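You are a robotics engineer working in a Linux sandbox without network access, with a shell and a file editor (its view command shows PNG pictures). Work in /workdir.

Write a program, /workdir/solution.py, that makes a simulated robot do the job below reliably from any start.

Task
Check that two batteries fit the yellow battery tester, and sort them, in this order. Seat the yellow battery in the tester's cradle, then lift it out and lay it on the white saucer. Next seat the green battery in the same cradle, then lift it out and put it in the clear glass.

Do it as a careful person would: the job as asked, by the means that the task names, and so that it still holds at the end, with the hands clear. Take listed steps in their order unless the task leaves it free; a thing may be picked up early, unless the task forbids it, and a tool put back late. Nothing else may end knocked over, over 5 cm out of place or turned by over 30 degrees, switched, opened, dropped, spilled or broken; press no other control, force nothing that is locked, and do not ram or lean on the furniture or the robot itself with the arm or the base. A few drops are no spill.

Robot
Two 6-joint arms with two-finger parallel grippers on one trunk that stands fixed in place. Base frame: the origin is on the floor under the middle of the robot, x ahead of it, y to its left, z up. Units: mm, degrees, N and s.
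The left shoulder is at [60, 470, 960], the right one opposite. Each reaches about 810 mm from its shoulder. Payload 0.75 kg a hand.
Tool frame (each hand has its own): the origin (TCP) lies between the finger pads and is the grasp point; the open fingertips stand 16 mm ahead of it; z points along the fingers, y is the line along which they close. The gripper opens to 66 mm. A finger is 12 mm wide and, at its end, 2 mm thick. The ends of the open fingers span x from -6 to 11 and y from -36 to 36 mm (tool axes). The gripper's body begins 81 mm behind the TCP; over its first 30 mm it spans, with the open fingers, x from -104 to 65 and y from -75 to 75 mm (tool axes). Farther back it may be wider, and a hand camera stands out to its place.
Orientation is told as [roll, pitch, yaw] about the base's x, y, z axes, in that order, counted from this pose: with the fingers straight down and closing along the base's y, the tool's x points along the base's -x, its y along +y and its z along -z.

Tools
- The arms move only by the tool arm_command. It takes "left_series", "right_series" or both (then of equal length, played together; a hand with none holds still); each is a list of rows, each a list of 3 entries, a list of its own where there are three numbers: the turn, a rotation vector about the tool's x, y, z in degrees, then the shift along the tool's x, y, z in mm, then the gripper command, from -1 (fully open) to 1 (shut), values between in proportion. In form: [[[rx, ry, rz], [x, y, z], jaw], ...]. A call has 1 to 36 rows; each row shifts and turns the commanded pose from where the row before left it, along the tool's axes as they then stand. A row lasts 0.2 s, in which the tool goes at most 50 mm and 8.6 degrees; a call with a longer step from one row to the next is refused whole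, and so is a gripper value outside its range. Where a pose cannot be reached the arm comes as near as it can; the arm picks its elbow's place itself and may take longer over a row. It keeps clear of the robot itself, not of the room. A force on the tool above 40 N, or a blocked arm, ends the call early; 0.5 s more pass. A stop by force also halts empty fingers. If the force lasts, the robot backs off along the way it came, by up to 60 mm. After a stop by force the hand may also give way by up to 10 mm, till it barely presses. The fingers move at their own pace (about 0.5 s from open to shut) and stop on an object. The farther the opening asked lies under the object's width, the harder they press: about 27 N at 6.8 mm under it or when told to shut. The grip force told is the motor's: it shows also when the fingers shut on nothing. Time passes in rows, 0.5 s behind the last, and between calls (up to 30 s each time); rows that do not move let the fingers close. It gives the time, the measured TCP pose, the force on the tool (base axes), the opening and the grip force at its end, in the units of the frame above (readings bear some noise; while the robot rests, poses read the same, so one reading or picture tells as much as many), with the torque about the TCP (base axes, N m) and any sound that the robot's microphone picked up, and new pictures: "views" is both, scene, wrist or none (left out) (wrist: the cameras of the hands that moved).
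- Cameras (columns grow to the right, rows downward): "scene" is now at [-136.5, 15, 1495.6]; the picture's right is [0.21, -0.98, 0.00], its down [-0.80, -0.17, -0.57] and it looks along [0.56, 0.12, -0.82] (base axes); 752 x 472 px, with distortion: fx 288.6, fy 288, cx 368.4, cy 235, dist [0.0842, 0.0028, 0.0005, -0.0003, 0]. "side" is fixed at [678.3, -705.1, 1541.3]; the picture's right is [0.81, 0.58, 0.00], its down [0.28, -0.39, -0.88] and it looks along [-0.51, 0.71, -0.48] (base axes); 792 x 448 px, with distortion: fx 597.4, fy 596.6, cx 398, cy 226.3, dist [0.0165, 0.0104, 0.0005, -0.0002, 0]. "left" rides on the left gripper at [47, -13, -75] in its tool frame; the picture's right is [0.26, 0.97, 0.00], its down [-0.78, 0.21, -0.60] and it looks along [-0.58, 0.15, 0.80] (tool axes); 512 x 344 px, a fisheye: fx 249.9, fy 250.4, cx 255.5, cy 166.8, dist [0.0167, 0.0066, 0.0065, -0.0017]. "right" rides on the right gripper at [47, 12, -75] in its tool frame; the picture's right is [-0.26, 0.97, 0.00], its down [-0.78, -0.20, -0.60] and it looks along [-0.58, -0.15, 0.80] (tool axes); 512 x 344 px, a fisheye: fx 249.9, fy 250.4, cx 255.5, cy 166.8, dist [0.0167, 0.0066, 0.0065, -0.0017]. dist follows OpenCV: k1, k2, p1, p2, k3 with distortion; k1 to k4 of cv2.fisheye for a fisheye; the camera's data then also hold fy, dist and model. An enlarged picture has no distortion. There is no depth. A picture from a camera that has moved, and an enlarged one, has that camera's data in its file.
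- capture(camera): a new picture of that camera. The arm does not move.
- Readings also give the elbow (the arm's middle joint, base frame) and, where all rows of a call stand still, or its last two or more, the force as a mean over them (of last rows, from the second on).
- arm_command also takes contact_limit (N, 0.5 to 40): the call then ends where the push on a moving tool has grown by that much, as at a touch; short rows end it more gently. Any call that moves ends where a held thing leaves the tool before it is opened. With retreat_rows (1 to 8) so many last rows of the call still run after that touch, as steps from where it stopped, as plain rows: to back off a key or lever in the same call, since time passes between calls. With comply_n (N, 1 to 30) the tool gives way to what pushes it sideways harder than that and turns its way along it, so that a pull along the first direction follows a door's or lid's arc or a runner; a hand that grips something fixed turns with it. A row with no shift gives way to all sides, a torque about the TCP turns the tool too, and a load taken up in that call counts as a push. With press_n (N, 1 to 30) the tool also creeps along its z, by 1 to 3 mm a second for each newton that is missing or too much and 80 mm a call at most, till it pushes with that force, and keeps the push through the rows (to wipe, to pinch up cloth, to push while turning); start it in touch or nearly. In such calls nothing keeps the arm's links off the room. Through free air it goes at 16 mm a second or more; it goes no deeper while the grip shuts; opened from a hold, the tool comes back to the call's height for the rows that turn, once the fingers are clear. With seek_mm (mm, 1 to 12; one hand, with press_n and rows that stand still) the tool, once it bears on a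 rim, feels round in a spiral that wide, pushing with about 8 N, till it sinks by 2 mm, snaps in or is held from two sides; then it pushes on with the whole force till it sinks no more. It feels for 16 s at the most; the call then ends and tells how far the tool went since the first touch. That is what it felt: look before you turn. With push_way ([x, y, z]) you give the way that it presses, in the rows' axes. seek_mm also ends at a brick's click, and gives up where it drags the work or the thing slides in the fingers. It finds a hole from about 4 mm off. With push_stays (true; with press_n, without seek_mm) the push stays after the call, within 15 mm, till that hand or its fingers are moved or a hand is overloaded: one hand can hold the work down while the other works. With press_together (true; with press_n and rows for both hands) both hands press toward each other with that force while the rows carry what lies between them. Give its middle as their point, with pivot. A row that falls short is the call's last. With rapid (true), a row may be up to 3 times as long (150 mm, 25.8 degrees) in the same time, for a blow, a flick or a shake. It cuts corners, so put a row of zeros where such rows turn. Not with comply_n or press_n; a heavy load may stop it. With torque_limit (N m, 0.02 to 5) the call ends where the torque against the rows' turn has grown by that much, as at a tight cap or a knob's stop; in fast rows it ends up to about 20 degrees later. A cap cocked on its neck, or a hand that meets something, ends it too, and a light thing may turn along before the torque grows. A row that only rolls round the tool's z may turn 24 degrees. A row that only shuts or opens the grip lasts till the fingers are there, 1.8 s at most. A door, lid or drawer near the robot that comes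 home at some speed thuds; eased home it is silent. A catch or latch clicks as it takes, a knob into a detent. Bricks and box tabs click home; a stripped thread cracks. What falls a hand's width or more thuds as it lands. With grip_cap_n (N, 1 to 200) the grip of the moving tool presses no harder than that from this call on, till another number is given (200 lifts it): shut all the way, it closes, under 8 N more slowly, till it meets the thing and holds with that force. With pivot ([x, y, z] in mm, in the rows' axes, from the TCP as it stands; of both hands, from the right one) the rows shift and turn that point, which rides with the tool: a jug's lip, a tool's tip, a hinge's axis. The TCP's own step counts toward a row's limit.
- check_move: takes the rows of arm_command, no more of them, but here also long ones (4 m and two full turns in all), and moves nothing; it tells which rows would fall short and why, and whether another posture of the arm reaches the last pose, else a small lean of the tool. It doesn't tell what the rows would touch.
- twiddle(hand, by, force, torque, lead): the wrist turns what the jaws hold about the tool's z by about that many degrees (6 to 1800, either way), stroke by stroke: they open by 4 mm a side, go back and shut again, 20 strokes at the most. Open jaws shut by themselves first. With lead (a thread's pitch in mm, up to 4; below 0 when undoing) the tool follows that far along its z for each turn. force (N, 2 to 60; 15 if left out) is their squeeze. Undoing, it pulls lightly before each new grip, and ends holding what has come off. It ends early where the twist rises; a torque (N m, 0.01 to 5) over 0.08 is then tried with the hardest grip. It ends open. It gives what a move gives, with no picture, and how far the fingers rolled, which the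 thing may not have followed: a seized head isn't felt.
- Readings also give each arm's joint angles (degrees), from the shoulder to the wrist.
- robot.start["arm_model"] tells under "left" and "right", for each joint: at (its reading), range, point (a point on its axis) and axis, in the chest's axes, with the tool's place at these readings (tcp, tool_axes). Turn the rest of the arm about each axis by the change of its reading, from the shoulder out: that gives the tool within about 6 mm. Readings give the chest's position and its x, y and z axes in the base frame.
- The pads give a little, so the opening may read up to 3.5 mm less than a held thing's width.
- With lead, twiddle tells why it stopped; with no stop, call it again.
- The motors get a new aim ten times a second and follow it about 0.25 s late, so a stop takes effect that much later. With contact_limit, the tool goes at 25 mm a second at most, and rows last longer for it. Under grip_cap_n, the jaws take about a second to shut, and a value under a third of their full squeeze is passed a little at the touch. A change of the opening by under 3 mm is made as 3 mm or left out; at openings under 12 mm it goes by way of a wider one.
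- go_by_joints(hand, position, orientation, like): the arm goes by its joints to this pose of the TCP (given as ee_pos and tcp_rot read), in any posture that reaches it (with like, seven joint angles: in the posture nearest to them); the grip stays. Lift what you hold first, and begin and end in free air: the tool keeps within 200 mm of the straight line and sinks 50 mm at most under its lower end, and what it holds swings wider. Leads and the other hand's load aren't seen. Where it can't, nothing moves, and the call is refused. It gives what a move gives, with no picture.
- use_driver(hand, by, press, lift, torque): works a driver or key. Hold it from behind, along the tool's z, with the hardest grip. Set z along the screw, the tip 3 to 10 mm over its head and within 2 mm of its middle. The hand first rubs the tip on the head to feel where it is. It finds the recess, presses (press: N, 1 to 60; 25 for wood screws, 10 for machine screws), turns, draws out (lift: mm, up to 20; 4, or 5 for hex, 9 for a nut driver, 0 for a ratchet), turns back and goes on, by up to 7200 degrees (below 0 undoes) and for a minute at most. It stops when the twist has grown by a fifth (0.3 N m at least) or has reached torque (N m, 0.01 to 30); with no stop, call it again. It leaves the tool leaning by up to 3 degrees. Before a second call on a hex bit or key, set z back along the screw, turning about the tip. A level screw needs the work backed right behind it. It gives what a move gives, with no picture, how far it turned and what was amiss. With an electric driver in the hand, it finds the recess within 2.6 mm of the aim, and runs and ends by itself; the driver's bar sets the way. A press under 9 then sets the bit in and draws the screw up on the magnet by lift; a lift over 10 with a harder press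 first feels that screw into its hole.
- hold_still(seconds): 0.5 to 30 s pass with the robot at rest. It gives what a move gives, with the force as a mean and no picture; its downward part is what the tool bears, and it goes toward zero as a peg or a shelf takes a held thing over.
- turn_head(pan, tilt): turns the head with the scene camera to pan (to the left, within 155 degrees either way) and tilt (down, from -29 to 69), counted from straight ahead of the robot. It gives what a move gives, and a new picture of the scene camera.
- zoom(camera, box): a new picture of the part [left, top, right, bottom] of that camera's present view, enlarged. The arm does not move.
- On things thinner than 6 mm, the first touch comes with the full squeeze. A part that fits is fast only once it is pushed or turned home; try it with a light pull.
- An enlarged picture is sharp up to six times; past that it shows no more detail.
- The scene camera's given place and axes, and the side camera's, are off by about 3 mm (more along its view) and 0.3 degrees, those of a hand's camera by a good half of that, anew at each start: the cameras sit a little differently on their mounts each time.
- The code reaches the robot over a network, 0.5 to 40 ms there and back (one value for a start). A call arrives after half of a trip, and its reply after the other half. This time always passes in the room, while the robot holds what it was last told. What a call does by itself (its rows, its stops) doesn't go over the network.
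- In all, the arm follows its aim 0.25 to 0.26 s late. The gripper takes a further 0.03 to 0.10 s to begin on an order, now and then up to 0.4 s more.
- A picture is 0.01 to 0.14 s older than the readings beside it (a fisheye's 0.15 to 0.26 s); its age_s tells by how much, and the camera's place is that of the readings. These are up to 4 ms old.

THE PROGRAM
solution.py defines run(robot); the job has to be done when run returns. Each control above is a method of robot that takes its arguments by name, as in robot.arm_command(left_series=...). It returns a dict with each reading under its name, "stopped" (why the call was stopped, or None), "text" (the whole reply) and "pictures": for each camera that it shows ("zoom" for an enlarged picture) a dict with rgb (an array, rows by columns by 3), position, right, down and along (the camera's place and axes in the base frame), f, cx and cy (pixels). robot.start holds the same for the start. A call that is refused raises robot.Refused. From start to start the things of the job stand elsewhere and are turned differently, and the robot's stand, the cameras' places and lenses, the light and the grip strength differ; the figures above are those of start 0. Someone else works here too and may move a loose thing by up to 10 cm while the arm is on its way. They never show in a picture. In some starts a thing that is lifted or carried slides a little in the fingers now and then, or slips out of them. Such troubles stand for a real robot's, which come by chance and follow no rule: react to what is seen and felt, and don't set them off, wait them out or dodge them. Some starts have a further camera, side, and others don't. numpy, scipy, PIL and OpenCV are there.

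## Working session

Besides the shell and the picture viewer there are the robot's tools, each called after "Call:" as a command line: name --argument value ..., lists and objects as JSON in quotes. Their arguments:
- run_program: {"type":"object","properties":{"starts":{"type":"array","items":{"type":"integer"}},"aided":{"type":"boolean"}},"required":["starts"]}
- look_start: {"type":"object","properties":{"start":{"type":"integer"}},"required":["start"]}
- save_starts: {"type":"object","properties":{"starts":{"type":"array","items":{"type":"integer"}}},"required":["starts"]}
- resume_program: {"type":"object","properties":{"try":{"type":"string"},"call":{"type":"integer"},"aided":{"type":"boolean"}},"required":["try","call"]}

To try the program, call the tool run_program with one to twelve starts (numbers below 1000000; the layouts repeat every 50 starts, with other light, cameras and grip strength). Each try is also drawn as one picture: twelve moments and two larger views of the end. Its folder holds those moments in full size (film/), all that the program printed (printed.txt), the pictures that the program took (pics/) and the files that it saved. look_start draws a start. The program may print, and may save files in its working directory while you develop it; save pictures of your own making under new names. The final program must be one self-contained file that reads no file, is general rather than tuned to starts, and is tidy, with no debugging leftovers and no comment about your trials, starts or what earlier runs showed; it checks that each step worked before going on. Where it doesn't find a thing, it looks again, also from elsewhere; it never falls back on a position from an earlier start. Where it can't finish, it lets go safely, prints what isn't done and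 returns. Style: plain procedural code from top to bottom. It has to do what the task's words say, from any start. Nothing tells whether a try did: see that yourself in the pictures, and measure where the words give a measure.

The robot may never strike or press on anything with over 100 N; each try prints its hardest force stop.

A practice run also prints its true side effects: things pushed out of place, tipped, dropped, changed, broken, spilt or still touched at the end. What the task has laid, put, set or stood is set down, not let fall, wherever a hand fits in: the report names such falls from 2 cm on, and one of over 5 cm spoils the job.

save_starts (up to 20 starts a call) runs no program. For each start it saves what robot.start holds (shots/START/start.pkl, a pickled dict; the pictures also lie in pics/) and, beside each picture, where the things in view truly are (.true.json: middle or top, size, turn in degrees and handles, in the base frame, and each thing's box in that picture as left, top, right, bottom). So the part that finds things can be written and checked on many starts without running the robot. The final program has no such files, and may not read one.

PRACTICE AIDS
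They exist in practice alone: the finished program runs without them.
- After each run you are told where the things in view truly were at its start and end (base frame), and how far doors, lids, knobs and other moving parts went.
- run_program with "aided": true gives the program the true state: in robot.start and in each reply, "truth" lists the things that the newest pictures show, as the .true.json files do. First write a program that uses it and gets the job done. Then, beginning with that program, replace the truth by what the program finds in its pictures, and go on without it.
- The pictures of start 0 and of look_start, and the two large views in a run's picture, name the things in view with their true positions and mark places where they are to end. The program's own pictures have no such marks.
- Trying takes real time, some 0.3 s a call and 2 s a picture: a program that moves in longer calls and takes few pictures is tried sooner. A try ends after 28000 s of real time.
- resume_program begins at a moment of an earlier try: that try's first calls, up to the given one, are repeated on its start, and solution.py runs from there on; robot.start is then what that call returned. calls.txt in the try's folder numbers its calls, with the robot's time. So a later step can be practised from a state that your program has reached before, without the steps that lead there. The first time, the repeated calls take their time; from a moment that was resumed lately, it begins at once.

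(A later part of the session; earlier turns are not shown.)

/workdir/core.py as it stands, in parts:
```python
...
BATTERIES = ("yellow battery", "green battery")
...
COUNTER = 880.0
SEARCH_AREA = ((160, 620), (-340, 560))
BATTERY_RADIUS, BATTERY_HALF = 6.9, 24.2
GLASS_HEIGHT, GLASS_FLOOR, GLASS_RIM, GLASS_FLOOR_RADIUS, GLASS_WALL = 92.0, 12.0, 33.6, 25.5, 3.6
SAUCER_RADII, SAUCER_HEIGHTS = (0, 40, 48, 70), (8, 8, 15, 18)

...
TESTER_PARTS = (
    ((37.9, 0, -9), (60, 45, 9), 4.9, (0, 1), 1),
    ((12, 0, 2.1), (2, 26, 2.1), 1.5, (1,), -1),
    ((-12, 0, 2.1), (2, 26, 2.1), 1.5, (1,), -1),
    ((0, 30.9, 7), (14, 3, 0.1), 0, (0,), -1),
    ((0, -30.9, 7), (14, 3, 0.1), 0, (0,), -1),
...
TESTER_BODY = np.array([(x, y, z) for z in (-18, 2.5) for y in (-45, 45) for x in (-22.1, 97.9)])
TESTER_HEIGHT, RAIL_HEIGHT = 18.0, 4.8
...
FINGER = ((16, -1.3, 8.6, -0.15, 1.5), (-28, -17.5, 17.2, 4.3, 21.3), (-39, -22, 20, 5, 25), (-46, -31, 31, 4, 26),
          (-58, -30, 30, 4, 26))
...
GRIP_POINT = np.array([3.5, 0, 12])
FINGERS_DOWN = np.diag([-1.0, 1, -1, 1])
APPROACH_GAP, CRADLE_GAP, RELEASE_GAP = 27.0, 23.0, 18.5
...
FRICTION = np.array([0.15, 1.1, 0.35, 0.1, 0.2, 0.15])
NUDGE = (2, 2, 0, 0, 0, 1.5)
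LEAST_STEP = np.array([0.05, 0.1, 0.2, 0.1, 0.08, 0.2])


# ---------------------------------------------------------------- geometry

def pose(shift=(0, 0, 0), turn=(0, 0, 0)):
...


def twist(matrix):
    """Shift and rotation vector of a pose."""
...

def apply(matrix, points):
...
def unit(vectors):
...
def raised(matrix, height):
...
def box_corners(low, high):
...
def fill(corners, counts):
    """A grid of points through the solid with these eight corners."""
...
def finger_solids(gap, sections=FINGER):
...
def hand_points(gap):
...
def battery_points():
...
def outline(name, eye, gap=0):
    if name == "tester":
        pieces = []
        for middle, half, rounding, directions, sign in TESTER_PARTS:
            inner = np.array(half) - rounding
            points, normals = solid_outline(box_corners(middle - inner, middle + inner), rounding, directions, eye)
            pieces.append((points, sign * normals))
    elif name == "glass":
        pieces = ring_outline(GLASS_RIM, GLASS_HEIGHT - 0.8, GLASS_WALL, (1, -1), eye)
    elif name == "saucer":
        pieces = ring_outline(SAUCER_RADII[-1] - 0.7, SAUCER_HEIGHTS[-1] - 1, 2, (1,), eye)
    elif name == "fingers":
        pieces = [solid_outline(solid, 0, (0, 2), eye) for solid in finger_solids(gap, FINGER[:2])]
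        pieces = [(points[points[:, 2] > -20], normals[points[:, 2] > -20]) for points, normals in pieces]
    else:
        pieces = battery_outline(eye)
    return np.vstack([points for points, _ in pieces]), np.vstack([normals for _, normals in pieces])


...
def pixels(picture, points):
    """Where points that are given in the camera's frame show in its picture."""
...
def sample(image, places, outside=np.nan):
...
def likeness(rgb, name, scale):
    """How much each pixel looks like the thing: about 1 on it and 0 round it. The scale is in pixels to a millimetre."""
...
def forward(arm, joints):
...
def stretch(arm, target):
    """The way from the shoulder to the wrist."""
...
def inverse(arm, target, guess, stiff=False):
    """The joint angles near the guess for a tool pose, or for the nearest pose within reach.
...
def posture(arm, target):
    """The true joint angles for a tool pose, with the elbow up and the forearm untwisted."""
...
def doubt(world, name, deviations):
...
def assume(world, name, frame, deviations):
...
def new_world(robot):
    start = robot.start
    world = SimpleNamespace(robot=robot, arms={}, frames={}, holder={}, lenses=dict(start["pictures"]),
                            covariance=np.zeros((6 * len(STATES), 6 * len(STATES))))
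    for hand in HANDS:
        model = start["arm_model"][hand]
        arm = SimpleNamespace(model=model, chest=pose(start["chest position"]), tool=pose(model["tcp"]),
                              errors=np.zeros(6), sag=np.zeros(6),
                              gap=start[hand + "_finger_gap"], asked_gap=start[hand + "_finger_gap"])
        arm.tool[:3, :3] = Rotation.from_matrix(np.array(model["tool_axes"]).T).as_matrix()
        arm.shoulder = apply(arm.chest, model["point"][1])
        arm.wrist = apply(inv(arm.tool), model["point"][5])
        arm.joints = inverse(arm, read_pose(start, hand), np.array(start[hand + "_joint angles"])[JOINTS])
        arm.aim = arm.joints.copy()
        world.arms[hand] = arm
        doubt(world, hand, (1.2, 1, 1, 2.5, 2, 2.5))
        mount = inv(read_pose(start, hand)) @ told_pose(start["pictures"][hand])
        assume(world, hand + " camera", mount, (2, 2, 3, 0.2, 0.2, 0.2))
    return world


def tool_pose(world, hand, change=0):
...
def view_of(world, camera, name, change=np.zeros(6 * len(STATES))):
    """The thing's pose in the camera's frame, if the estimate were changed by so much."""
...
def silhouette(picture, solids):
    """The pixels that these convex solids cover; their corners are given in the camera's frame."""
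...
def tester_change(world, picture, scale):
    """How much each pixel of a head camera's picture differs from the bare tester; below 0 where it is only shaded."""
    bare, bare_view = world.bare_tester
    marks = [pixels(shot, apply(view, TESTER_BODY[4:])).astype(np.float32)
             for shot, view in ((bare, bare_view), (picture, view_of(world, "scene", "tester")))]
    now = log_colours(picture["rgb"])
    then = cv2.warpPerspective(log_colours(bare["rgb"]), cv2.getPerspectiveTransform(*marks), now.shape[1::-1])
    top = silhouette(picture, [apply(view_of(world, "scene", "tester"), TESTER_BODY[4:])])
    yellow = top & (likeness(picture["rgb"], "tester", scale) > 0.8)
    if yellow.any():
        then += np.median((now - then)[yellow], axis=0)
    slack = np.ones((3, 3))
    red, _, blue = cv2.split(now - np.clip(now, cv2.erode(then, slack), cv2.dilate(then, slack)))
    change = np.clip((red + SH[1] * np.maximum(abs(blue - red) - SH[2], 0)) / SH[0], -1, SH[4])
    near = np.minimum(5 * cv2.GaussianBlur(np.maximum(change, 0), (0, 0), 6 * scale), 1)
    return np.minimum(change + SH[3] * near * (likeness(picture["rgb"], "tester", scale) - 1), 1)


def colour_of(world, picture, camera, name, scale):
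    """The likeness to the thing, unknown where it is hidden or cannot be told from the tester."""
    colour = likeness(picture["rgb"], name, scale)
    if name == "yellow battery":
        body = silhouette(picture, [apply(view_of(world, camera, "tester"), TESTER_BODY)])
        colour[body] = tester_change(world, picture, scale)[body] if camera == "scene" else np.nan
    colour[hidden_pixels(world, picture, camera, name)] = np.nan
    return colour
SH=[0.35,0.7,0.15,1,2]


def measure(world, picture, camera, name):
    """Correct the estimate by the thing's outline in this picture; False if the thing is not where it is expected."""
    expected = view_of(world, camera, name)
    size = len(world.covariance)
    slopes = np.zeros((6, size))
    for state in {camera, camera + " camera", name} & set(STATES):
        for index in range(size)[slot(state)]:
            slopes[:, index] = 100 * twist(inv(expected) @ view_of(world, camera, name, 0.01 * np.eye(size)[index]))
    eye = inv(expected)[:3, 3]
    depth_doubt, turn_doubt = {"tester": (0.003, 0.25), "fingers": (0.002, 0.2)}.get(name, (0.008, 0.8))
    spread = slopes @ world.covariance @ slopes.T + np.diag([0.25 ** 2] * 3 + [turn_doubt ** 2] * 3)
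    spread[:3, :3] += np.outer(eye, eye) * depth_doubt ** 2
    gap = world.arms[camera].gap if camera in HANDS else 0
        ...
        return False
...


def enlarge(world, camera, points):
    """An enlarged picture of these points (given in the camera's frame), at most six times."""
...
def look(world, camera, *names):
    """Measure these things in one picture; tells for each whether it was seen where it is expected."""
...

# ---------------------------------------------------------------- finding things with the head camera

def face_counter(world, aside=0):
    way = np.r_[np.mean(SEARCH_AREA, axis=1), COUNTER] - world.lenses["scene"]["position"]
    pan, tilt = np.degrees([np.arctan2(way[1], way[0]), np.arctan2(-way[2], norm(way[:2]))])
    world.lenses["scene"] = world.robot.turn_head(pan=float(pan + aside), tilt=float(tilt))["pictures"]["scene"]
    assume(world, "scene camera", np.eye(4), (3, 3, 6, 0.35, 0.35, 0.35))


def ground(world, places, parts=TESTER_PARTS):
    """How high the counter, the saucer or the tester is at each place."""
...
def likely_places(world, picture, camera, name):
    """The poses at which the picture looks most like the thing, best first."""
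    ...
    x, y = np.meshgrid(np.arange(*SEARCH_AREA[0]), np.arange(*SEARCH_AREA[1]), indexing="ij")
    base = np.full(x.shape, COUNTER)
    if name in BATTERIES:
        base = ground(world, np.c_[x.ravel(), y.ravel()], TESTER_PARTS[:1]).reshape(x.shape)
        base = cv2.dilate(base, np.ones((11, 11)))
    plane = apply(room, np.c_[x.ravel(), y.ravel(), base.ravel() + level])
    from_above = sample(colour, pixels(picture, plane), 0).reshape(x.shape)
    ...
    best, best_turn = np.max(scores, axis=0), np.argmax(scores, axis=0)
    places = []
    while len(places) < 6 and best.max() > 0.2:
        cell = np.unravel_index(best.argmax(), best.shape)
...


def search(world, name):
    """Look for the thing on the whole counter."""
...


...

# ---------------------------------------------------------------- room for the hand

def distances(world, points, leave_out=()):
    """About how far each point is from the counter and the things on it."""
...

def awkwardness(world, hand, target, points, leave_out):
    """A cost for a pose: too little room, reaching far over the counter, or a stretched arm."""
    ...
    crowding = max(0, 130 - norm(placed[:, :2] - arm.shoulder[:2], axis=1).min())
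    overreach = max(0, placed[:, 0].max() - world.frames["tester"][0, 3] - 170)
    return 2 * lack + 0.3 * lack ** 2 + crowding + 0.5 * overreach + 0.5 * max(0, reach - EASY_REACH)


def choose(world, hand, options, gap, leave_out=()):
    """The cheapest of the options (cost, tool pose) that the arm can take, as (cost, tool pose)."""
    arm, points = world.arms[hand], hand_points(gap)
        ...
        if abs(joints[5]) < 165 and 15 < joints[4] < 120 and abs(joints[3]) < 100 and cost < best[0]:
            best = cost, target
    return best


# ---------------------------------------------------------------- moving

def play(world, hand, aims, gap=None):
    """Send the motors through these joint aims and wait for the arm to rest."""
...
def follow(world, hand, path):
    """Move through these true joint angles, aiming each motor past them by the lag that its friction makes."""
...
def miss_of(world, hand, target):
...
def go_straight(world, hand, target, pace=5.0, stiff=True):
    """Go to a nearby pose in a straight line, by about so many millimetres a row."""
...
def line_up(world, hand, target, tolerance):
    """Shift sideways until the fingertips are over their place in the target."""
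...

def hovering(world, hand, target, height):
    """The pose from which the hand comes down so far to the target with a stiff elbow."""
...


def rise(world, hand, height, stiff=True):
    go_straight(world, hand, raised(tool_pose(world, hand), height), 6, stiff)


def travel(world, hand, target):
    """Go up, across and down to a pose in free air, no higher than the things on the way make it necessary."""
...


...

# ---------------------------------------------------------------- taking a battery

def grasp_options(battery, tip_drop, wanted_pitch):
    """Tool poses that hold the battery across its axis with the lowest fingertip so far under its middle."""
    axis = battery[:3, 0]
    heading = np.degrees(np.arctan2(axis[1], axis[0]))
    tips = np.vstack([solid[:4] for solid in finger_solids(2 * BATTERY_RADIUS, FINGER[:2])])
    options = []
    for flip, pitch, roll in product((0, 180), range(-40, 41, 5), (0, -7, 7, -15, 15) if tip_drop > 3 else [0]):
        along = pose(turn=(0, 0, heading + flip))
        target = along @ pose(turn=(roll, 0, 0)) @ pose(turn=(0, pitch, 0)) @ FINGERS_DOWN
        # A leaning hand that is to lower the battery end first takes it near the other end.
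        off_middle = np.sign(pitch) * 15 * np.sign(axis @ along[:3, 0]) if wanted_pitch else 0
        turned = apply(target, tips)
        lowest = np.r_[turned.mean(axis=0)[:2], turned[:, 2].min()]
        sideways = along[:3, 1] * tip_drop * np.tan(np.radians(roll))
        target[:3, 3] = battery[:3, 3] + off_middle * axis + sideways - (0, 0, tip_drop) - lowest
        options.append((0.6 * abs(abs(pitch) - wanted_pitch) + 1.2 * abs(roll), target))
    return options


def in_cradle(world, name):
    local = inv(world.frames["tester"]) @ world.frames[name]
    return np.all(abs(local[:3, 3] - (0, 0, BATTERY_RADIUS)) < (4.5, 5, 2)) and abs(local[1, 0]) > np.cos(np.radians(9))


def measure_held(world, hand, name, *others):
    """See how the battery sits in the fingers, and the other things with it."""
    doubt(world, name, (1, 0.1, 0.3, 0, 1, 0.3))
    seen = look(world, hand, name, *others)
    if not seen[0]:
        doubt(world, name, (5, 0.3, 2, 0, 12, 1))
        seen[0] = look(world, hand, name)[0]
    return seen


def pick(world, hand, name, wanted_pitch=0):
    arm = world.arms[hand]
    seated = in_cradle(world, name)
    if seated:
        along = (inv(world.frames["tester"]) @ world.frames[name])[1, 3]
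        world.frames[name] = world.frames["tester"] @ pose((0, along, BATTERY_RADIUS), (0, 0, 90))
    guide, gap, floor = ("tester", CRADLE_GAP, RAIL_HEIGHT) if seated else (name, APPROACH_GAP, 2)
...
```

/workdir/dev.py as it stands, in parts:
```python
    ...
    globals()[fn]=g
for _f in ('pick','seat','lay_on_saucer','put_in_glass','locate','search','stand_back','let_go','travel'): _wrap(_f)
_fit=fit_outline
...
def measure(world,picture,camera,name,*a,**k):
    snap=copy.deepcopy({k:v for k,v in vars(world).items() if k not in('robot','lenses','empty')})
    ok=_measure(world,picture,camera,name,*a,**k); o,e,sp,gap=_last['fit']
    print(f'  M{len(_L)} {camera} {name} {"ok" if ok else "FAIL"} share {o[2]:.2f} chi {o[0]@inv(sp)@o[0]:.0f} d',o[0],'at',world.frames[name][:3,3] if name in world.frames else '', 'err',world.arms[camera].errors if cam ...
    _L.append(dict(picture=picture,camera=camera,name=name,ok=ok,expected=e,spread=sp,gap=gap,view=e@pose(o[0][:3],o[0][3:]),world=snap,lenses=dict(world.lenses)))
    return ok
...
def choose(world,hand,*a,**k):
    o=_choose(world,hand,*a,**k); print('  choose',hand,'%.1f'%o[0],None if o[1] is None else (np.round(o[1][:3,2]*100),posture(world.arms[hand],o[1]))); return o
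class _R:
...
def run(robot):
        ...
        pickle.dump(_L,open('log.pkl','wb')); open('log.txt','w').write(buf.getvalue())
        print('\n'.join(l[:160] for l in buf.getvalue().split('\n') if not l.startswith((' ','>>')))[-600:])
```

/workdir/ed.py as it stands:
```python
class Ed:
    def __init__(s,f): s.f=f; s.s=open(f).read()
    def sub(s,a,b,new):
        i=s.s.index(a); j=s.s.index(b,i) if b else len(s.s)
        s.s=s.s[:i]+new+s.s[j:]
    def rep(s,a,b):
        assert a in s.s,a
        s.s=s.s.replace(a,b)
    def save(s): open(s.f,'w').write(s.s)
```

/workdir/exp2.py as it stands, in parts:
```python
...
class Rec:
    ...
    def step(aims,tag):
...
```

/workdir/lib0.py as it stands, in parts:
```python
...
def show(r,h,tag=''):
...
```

View /workdir/v/a.png

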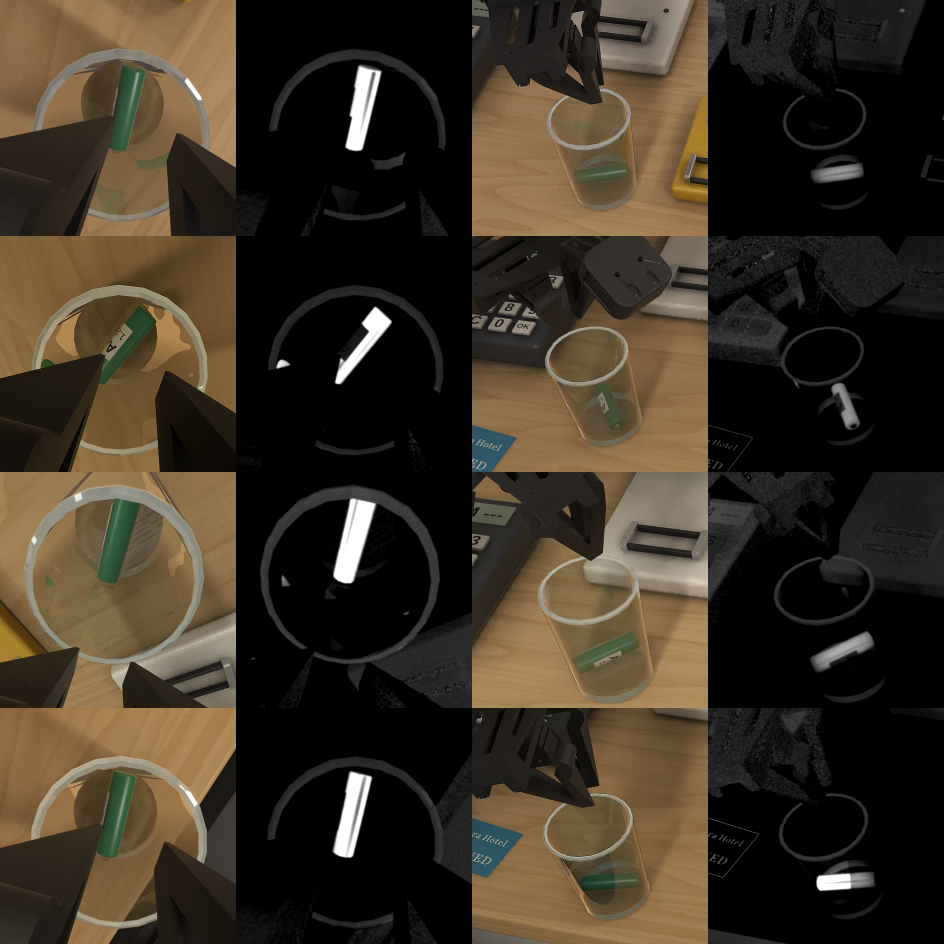

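```bash
cd /workdir && cat > e5.py <<'E'
from ed import Ed
e=Ed('core.py')
e.sub('    change = np.clip((red + SH[1]','def colour_of','''    change = np.clip(2 * red + 1.4 * np.maximum(abs(blue - red) - 0.15, 0), -1, 2)
    near = np.minimum(5 * cv2.GaussianBlur(np.maximum(change, 0), (0, 0), 6 * scale), 1)
    return np.minimum(change + near * (yellow - 1), 1)


''')
e.rep('''    top = silhouette(picture, [apply(view_of(world, "scene", "tester"), TESTER_BODY[4:])])
    yellow = top & (likeness(picture["rgb"], "tester", scale) > 0.8)
    if yellow.any():
        then += np.median((now - then)[yellow], axis=0)
''','''    yellow = likeness(picture["rgb"], "tester", scale)
    top = silhouette(picture, [apply(view, TESTER_BODY[4:])]) & (yellow > 0.8)
    if top.any():
        then += np.median((now - then)[top], axis=0)
''')
e.rep('''    marks = [pixels(shot, apply(view, TESTER_BODY[4:])).astype(np.float32)
             for shot, view in ((bare, bare_view), (picture, view_of(world, "scene", "tester")))]
''','''    view = view_of(world, "scene", "tester")
    marks = np.float32([pixels(bare, apply(bare_view, TESTER_BODY[4:])), pixels(picture, apply(view, TESTER_BODY[4:]))])
''')
e.rep('SH=[0.35,0.7,0.15,1,2]\n','')
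e.rep('(0, 40, 48, 70), (8, 8, 15, 18)','(0, 36, 48, 70), (5, 5, 15, 18)')
e.rep('''NUDGE = (2, 2, 0, 0, 0, 1.5)
LEAST_STEP = np.array([0.05, 0.1, 0.2, 0.1, 0.08, 0.2])
''','''LEAST_STEP = np.array([0.05, 0.1, 0.2, 0.1, 0.08, 0.2])
JOINT_DOUBT = np.array([1.2, 1, 1, 2.5, 2, 2.5])
NUDGE = (2, 2, 0, 0, 0, 1.5)
ATTEMPTS = 10
''')
e.rep('doubt(world, hand, (1.2, 1, 1, 2.5, 2, 2.5))','doubt(world, hand, JOINT_DOUBT)')
e.rep('''holder={}, lenses=dict(start["pictures"]),''','''holder={}, lenses=dict(start["pictures"]), bare_tester=None,''')
e.rep('''    expected = view_of(world, camera, name)
    size =''','''    expected = view_of(world, camera, name)
    if unit(expected[:3, 3])[2] < 0.35:
        return False
    size =''')
e.rep('finding things with the head camera','finding things')
e.rep('def face_counter(world, aside=0)','def face_counter(world)'); e.rep('float(pan + aside)','float(pan)')
e.rep('''    base = np.full(x.shape, COUNTER)
    if name in BATTERIES:
        base = ground(world, np.c_[x.ravel(), y.ravel()], TESTER_PARTS[:1]).reshape(x.shape)
        base = cv2.dilate(base, np.ones((11, 11)))
''','''    relief = cv2.dilate(ground(world, np.c_[x.ravel(), y.ravel()], TESTER_PARTS[:1]).reshape(x.shape), np.ones((11, 11)))
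    base = relief if name in BATTERIES else np.full(x.shape, COUNTER)
''')
e.rep('''    places = []
    while len(places) < 6''','''    if name == "glass":
        best[relief > COUNTER] = 0
    if name in world.frames and name not in BATTERIES:
        best[np.hypot(x - world.frames[name][0, 3], y - world.frames[name][1, 3]) > 220] = 0
    places = []
    while len(places) < 4''')
e.sub('def search(','# ---------------------------------------------------------------- room','''def spot(world, camera, name):
    """Look for the thing where it was, then on all of the counter that the camera sees; False if it does not show."""
    shifted = np.array([3, 3, 0, 0, 0, 0 if name in ("glass", "saucer") else 3])
    if name in world.frames:
        doubt(world, name, shifted)
        if look(world, camera, name)[0]:
            return True
    if camera == "scene":
        area = box_corners(*zip(*SEARCH_AREA, (COUNTER, COUNTER + GLASS_HEIGHT)))
        picture = enlarge(world, camera, apply(view_of(world, camera, "room"), area))
    else:
        picture = world.robot.capture(camera=camera)["pictures"][camera]
    frames, covariance = dict(world.frames), world.covariance.copy()
    for place in likely_places(world, picture, camera, name):
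        assume(world, name, place, 2 * shifted + (0, 0, 0.2, 0.05, 0.05, 0.01))
        if look(world, camera, name)[0]:
            return True
    world.frames, world.covariance = frames, covariance
    return False


def locate(world, hand, name):
    """Make sure where the thing is now; if it does not show, move the hand and look again with both cameras."""
    for across in (None, 0, -170, 170, -60):
        if across is not None:
            low = max(apply(tool_pose(world, hand), GRIP_POINT)[2], COUNTER + 60) if world.holder else COUNTER + 200
            x, y = np.mean(SEARCH_AREA, axis=1) + (-80, across)
            options = [(lift + abs(heading + 90) / 9, pose((x, y, low + lift), (0, 0, heading)) @ FINGERS_DOWN)
                       for lift in range(0, 101, 20) for heading in (-45, -90, -135)]
            travel(world, hand, choose(world, hand, options, world.arms[hand].gap))
        if spot(world, "scene", name) or spot(world, hand, name):
            return
    raise LookupError(f"the {name} is not to be seen")


def insist(world, hand, name, seen):
    """End this attempt if the thing was not seen in its place, once it is found anew."""
    if not seen:
        locate(world, hand, name)
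        raise RuntimeError(f"the {name} was not where it had been seen")


''')
e.rep('''that the arm can take, as (cost, tool pose)."""''','''that the arm can take."""''')
e.rep('"""The cheapest of the options (cost, tool pose)','"""The tool pose of the cheapest of the options (cost, tool pose)')
e.rep('''            best = cost, target
    return best
''','''            best = cost, target
    if best[1] is None:
        raise RuntimeError("the place is out of reach")
    return best[1]
''')
e.rep('''    overreach = max(0, placed[:, 0].max() - world.frames["tester"][0, 3] - 170)
''','''    overreach = max(0, placed[:, 0].max() - counter_middle(world) - 170)
''')
e.rep('''def awkwardness(''','''def counter_middle(world):
    """How far ahead of the robot the working part of the counter is."""
    return world.frames["tester"][0, 3] if "tester" in world.frames else np.mean(SEARCH_AREA[0])


def awkwardness(''')
e.sub('def hovering','def rise','''def lower(world, hand, target, tolerance):
    """Come down gently on a pose from just above it."""
    line_up(world, hand, target, tolerance)
    go_straight(world, hand, target, pace=2)
    if miss_of(world, hand, target)[2] < -2:
        go_straight(world, hand, target, pace=2)


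def hovering(world, hand, target, height):
    """The pose from which the hand comes down so far to the target with a stiff elbow."""
    arm = world.arms[hand]
    return forward(arm, inverse(arm, raised(target, height), posture(arm, target), stiff=True))


''')
e.sub('def travel','# ---------------------------------------------------------------- taking','''def crossing(arm, start, end, level, detour):
    """Joint angles from one pose to the other, with the fingertips no lower than the level and bowed out along x."""
    first, last = inverse(arm, start, arm.joints), posture(arm, end)
    count = 2 + int(max((norm(end[:3, 3] - start[:3, 3]) + abs(detour)) / 16, abs(last - first).max() / 5, 2))
    path = []
    for share in np.interp(np.arange(count + 3), (0, 2, count, count + 2), (0, 1, count - 1, count)) / count:
        joints = first + share * (last - first)
        between = forward(arm, joints)
        shift = detour * np.sin(np.pi * share), 0, max(0, level - apply(between, GRIP_POINT)[2])
        path.append(inverse(arm, pose(shift) @ between, joints))
    return path


def travel(world, hand, target):
    """Go up, across and down to a pose in free air, no higher than need be; a battery is carried round the glass."""
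    arm, here = world.arms[hand], tool_pose(world, hand)
    points = np.vstack([hand_points(arm.gap)] + [apply(world.frames[name], battery_points())
                                                 for name in world.holder if world.holder[name] == hand])
    heights = [apply(end, GRIP_POINT)[2] for end in (here, target)]
    wanted = np.clip(min(distances(world, apply(end, points)).min() for end in (here, target)) - 2, 15, 22)
    ahead = (here[0, 3] + target[0, 3]) / 2 - counter_middle(world)
    detours = [0] + [detour for detour in (-30, 30, -60, 60) if world.holder and -125 < ahead + detour < 90]
    best = -np.inf, None, None
    for lift, detour in sorted(product(range(0, 161, 20), detours), key=lambda way: way[0] + 0.7 * abs(way[1])):
        level = min(heights) + lift
        ends = [raised(end, max(0, level - height)) for end, height in zip((here, target), heights)]
        path = crossing(arm, *ends, level, detour)
        room = min(distances(world, apply(forward(arm, joints), points)).min() for joints in path)
        if room > best[0] + 1 or room >= wanted:
            best = room, ends[0], path
        if room >= wanted:
            break
    _, above, path = best
    if norm(miss_of(world, hand, above)) > 5:
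        go_straight(world, hand, above, 14, stiff=False)
    follow(world, hand, path)
    if norm(miss_of(world, hand, target)) > 10:
        go_straight(world, hand, target, 12, stiff=False)


def stand_back(world, hand):
    """Take the hand up and to its own side, clear of the things and of the other hand."""
    arm = world.arms[hand]
    target = pose(arm.shoulder, (0, 0, -25 if hand == "left" else 10)) @ pose((280, 0, 170)) @ FINGERS_DOWN
    if norm(miss_of(world, hand, target)) > 80:
        travel(world, hand, target)
    return True


''')
e.sub('def grasp_options',None,'''def grasp_options(battery, tip_drop, wanted_pitch):
    """Tool poses that hold the battery across its axis with the lowest fingertip so far under its middle."""
    axis = battery[:3, 0]
    heading = np.degrees(np.arctan2(axis[1], axis[0]))
    tips = np.vstack([solid[:4] for solid in finger_solids(2 * BATTERY_RADIUS, FINGER[:2])])
    leans = list(product((0, -7, 7, -15, 15), (0, -3.5, 3.5))) if tip_drop > 3 else [(0, 0)]
    options = []
    for flip, pitch, (roll, aside) in product((0, 180), range(-40, 41, 5), leans):
        along = pose(turn=(0, 0, heading + flip))
        target = along @ pose(turn=(roll, 0, 0)) @ pose(turn=(0, pitch, 0)) @ FINGERS_DOWN
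        # A leaning hand that is to lower the battery end first takes it near the other end.
        off_middle = np.sign(pitch) * 15 * np.sign(axis @ along[:3, 0]) if wanted_pitch else 0
        turned = apply(target, tips)
        lowest = np.r_[turned.mean(axis=0)[:2], turned[:, 2].min()]
        sideways = along[:3, 1] * (tip_drop * np.tan(np.radians(roll)) + aside)
        target[:3, 3] = battery[:3, 3] + off_middle * axis + sideways - (0, 0, tip_drop) - lowest
        options.append((0.6 * abs(abs(pitch) - wanted_pitch) + 1.2 * abs(roll) + 3 * abs(aside), target))
    return options


def in_cradle(world, name):
    """Whether both ends of the battery are between the cradle's rails and its end plates."""
    ends = apply(inv(world.frames["tester"]) @ world.frames[name], [(-BATTERY_HALF, 0, 0), (BATTERY_HALF, 0, 0)])
    return bool(np.all(abs(ends - (0, 0, BATTERY_RADIUS)) < (4.7, 29, 2.5)))


def measure_held(world, hand, name, *others):
    """See how the battery sits in the fingers, and whether the other things are where they are expected."""
    doubt(world, name, (1, 0.1, 0.3, 0, 1, 0.3))
    seen = look(world, hand, *others, name)
    if not seen[-1]:
        doubt(world, name, (5, 0.3, 2, 0, 12, 1))
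        look(world, hand, name)
    return all(seen[:-1])


def pick(world, hand, name, wanted_pitch):
    arm = world.arms[hand]
    local = (inv(world.frames["tester"]) @ world.frames[name])[:3, 3]
    on_tester = np.all((TESTER_BODY[0, :2] < local[:2]) & (local[:2] < TESTER_BODY[-1, :2]))
    seated = in_cradle(world, name)
    if seated:
        world.frames[name] = world.frames["tester"] @ pose((0, local[1], BATTERY_RADIUS), (0, 0, 90))
    guide, gap = "tester" if on_tester else name, CRADLE_GAP if seated else APPROACH_GAP
    under_tips = apply(world.frames[name], fill(box_corners((-7, -gap / 2 - 2, 0), (7, gap / 2 + 2, 0)), (5, 15, 1)))
    drops = world.frames[name][2, 3] - ground(world, under_tips)
    tip_drop = drops.min(where=drops > 1, initial=BATTERY_RADIUS) - (0.7 if on_tester else 2)
    target = choose(world, hand, grasp_options(world.frames[name], tip_drop, wanted_pitch), gap, [name])
    grasp = inv(world.frames[guide]) @ target
    if abs(arm.gap - gap) > 2:
        play(world, hand, [], gap)
    if not seated or norm(twist(inv(tool_pose(world, hand)) @ hovering(world, hand, target, 30))) > 12:
        travel(world, hand, hovering(world, hand, target, 40))
    insist(world, hand, guide, look(world, hand, "fingers", guide)[1])
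    go_straight(world, hand, raised(world.frames[guide] @ grasp, 12))
    insist(world, hand, guide, look(world, hand, "fingers", guide)[1])
    if seated:
        line_up(world, hand, world.frames[guide] @ grasp, 0.9)
        go_straight(world, hand, raised(world.frames[guide] @ grasp, -3), pace=2.5)
    else:
        lower(world, hand, world.frames[guide] @ grasp, 1.5)
    play(world, hand, [arm.aim] * 2, 0)
    doubt(world, "tester", NUDGE)
    if not 9 < arm.gap < 17:
        raise RuntimeError(f"the fingers did not close on the {name}")
    held = inv(tool_pose(world, hand)) @ world.frames[name]
    axis = unit(held[:3, 0] * (1, 0, 1))
    held[:3, :3], held[1, 3] = np.c_[axis, (0, 1, 0), np.cross(axis, (0, 1, 0))], 0
    world.holder[name] = hand
    assume(world, name, held, (1, 0.3, 0.7, 0.01, 2, 1))
    rise(world, hand, 30)


# ---------------------------------------------------------------- putting a battery down

def let_go(world, hand, name, gap):
    """Open the fingers a little, and expect the battery to lie level under them."""
    lying = tool_pose(world, hand) @ world.frames[name]
    del world.holder[name]
    heading = np.degrees(np.arctan2(lying[1, 0], lying[0, 0]))
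    height = ground(world, lying[None, :3, 3], TESTER_PARTS[:1])[0] + BATTERY_RADIUS
    assume(world, name, pose((*lying[:2, 3], height), (0, 0, heading)), (2, 2, 0.2, 0.01, 0.2, 5))
    play(world, hand, [world.arms[hand].aim] * 3, gap)


def cradle_pose(world, name, flip, roll, height, ahead=0):
    """The tool's pose that holds the battery along the cradle, its underside so high over the floor."""
    held = world.frames[name]
    upright = 0 if held[2, 2] < 0 else 180
    lying = pose((ahead, 0, BATTERY_RADIUS + height), (0, 0, flip)) @ pose(turn=(upright + roll, 0, 0))
    return world.frames["tester"] @ lying @ inv(held)


def seat(world, hand, name):
    arm = world.arms[hand]
    ways = list(product((90, -90), (0, -7, 7, -14, 14)))
    options = [(1.5 * abs(roll), cradle_pose(world, name, flip, roll, 3)) for flip, roll in ways]
    target = choose(world, hand, options, CRADLE_GAP)
    flip, roll = next(way for way, option in zip(ways, options) if option[1] is target)
    # Just short of the tester, the battery stands out against the counter.
    travel(world, hand, cradle_pose(world, name, flip, roll, 24, ahead=-46))
    insist(world, hand, "tester", measure_held(world, hand, name, "tester"))
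    go_straight(world, hand, hovering(world, hand, cradle_pose(world, name, flip, roll, 4), 14), 7, stiff=False)
    insist(world, hand, "tester", look(world, hand, "tester")[0])
    tips = apply(inv(world.frames["tester"]) @ cradle_pose(world, name, flip, roll, 0), hand_points(RELEASE_GAP))
    target = cradle_pose(world, name, flip, roll, max(0.5, RAIL_HEIGHT + 1.8 - tips[:, 2].min()))
    lower(world, hand, target, 1.1)
    if norm(miss_of(world, hand, target)) > 4:
        raise RuntimeError(f"the {name} did not go down into the cradle")
    let_go(world, hand, name, CRADLE_GAP)
    for _ in range(3):
        if arm.gap > CRADLE_GAP - 4:
            break
        # The fingertips are caught between the rails and would lift the tester.
        play(world, hand, [], 0)
        rise(world, hand, 3)
        play(world, hand, [arm.aim] * 3, CRADLE_GAP)
    rise(world, hand, 30)


def resting(world, name, target, level):
    """The target at the height where the held battery, or a fingertip, is just over the level."""
    points = np.vstack([apply(world.frames[name], battery_points()), *finger_solids(CRADLE_GAP, FINGER[:2])])
    return raised(target, level + 2.5 - apply(target, points)[:, 2].min())


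def laying_options(world, hand, name, place, spread):
    """Tool poses that lay the held battery on a level place, or up to the spread short of it."""
    held = world.frames[name]
    outward = unit((place - world.arms[hand].shoulder) * (1, 1, 0))
    options = []
    for heading, lean in product(range(0, 360, 10), range(0, 56, 5)):
        target = pose(turn=lean * np.cross(outward, (0, 0, 1))) @ pose(turn=(0, 0, heading)) @ FINGERS_DOWN
        target = resting(world, name, pose(place - (target @ held)[:3, 3]) @ target, place[2])
        drop = (target @ held)[2, 3] - place[2] - BATTERY_RADIUS
        options += [(2 * drop + 0.3 * lean + 0.02 * short ** 2, pose(-short * outward) @ target)
                    for short in {0, spread / 2, spread}]
    return options


def lay_on_saucer(world, hand, name):
    well = apply(world.frames["saucer"], (0, 0, SAUCER_HEIGHTS[0]))
    target = choose(world, hand, laying_options(world, hand, name, well, 22), RELEASE_GAP)
    placing = inv(world.frames["saucer"]) @ target
    travel(world, hand, hovering(world, hand, target, 35))
    insist(world, hand, "saucer", measure_held(world, hand, name, "saucer"))
    target = resting(world, name, world.frames["saucer"] @ placing, well[2])
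    go_straight(world, hand, raised(target, 10))
    lower(world, hand, target, 5)
    let_go(world, hand, name, RELEASE_GAP + 2)
    rise(world, hand, 35)


def lay_aside(world, hand):
    """Lay a battery that is still held on a free part of the counter."""
    for name in list(world.holder):
        places = np.array([(counter_middle(world) - 70, y, COUNTER) for y in range(0, 300, 20)])
        place = places[distances(world, places + (0, 0, 60)).argmax()]
        target = choose(world, hand, laying_options(world, hand, name, place, 0), RELEASE_GAP)
        travel(world, hand, hovering(world, hand, target, 30))
        lower(world, hand, target, 5)
        let_go(world, hand, name, RELEASE_GAP + 2)
        rise(world, hand, 35)
    return True


def glass_options(world, name):
    """Tool poses that hold the battery as low in the glass as the fingers go without touching it."""
    held = world.frames[name]
    battery = apply(held, battery_points())
    points = np.vstack([battery, hand_points(RELEASE_GAP)])
    inside = GLASS_RIM - GLASS_WALL / 2 - 2.5
    radii = (0, GLASS_FLOOR_RADIUS - 2.5, inside, inside + 1, inside + 16, inside + 30)
    floors = (GLASS_FLOOR + 1, GLASS_FLOOR + 1, GLASS_HEIGHT, GLASS_HEIGHT + 3, GLASS_HEIGHT + 10, 0)
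    options = []
    for pitch in range(-35, 36, 5):
        trials = []
        for offset in range(-20, 21):
            target = pose(turn=(0, pitch, 0)) @ FINGERS_DOWN
            target[:3, 3] = (offset, 0, 0) - apply(target, GRIP_POINT)
            placed = apply(target, points)
            target = raised(target, (np.interp(norm(placed[:, :2], axis=1), radii, floors) - placed[:, 2]).max())
            heights = apply(target, battery)[:, 2]
            trials.append((heights.min() + heights.mean() - 2 * GLASS_FLOOR + 0.1 * abs(pitch), target))
        cost, target = min(trials, key=lambda trial: trial[0])
        options += [(cost, world.frames["glass"] @ pose(turn=(0, 0, heading)) @ target) for heading in range(0, 360, 15)]
    return options


def put_in_glass(world, hand, name):
    measure_held(world, hand, name)
    planned = apply(world.frames[name], battery_points())
    target = choose(world, hand, glass_options(world, name), RELEASE_GAP, ["glass"])
    placing = inv(world.frames["glass"]) @ target
    depth = GLASS_HEIGHT - apply(placing, planned)[:, 2].min()
    travel(world, hand, raised(target, depth + 20))
    for height in (depth + 4, 15, 0):
        insist(world, hand, "glass", measure_held(world, hand, name, "glass"))
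        if height and abs(apply(world.frames[name], battery_points()) - planned).max() > 4:
            raise RuntimeError(f"the {name} has slid in the fingers")
        line_up(world, hand, world.frames["glass"] @ placing, 1.2 + height / 30)
        go_straight(world, hand, raised(world.frames["glass"] @ placing, height), 4, stiff=not height)
    let_go(world, hand, name, RELEASE_GAP)
    del world.frames[name]
    rise(world, hand, 15)
    rise(world, hand, 55, stiff=False)


def in_glass(world, camera, name):
    """Whether the battery's colour shows just over the middle of the glass's floor."""
    grid = np.array([(x, y, GLASS_FLOOR + 9) for x, y in product(range(-18, 19), repeat=2) if np.hypot(x, y) <= 18])
    points = apply(view_of(world, camera, "glass"), grid)
    picture = enlarge(world, camera, points)
    return np.sum(sample(colour_of(world, picture, camera, name, 1), pixels(picture, points)) > 0.4) > 70


# ---------------------------------------------------------------- the job

def survey(world, hand):
    """Find the things, and learn the arm's errors by looking at the tester from two poses."""
    face_counter(world)
    locate(world, hand, "tester")
    if world.bare_tester is None:
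        view = view_of(world, "scene", "tester")
        world.bare_tester = enlarge(world, "scene", apply(view, TESTER_BODY)), view
    for name in ("saucer", "glass", *BATTERIES):
        locate(world, hand, name)
    stand_back(world, "right")
    look(world, hand, "fingers")
    for heading, height in ((-45, 150), (-100, 120)):
        travel(world, hand, world.frames["tester"] @ pose((30, -20, height), (0, 0, heading)) @ FINGERS_DOWN)
        spot(world, "scene", "tester")
        insist(world, hand, "tester", look(world, hand, "fingers", "tester")[1])
    return True


def has_arrived(world, hand, name, place):
    """Look whether the battery is in its place; if it is not, find where it lies."""
    locate(world, hand, place)
    if place == "glass" and (in_glass(world, "scene", name) or in_glass(world, hand, name)):
        return True
    if place != "tester":
        spot(world, "scene", "tester")
    locate(world, hand, name)
    if place == "tester":
        return in_cradle(world, name)
    return place == "saucer" and norm((world.frames[name] - world.frames[place])[:2, 3]) < SAUCER_RADII[2]


def bring(world, hand, name, place):
    """Take the battery to the place, unless it is seen there already; only that counts as done."""
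    if name not in world.holder:
        if has_arrived(world, hand, name, place):
            return True
        spot(world, "scene", "glass")
        pick(world, hand, name, 35 if place == "glass" else 0)
    for thing in {place, "glass"}:
        spot(world, "scene", thing)
    {"tester": seat, "saucer": lay_on_saucer, "glass": put_in_glass}[place](world, hand, name)
    return False


def recover(world, hand):
    """After a mishap, free the fingers of anything but a battery and take them up a little."""
    arm = world.arms[hand]
    doubt(world, hand, JOINT_DOUBT / 5)
    if not world.holder and arm.gap > arm.asked_gap + 3:
        play(world, hand, [], arm.gap + 6)
    room = distances(world, apply(tool_pose(world, hand), hand_points(arm.gap))).min()
    if room < 15:
        rise(world, hand, 25)


def persist(world, step, hand, *details):
    """Repeat a step until it tells that it is done; False if it has to be given up."""
    troubled = False
    for _ in range(ATTEMPTS):
        try:
            if troubled:
                recover(world, hand)
            if step(world, hand, *details):
                return True
            troubled = False
        except (RuntimeError, np.linalg.LinAlgError, world.robot.Refused) as trouble:
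            print(f"Trying again: {trouble}")
            troubled = True
        except LookupError as trouble:
            print(f"Giving up: {trouble}")
            break
    return False


def run(robot):
    world, hand = new_world(robot), "left"
    yellow, green = BATTERIES
    to_do = [(yellow, "tester"), (yellow, "saucer"), (green, "tester"), (green, "glass")]
    if persist(world, survey, hand):
        while to_do and persist(world, bring, hand, *to_do[0]):
            to_do.pop(0)
    if not to_do and not persist(world, bring, hand, yellow, "saucer"):
        to_do = [(yellow, "saucer")]
    persist(world, lay_aside, hand)
    persist(world, stand_back, hand)
    for name, place in to_do:
        print(f"Not done: putting the {name} {'on' if place == 'saucer' else 'in'} the {place}.")
    if not to_do:
        print("Done: both batteries were seated in the tester; the yellow one is on the saucer, the green one in the glass.")
''')
e.save()
e=Ed('dev.py')
e.rep("'locate','search',","'locate','spot','bring','recover',")
e.rep("'lenses','empty')","'lenses','bare_tester')")
e.rep("world=snap,","world=dict(snap,bare_tester=world.bare_tester),")
e.rep("""print('  choose',hand,'%.1f'%o[0],None if o[1] is None else (np.round(o[1][:3,2]*100),posture(world.arms[hand],o[1])))""","""print('  choose',hand,np.round(o[:3,2]*100),posture(world.arms[hand],o),'reach %.0f'%norm(stretch(world.arms[hand],o)))""")
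e.rep("""        print('\\n'.join(""","""        print('calls',_last['n'],'clock',_last['r']['clock']); print('\\n'.join(""")
e.save()
E
python e5.py && cat core.py dev.py > solution.py && python -c "import solution" && (python -m pyflakes core.py 2>&1 | head)
```

```text
python3.13: No module named pyflakes
```

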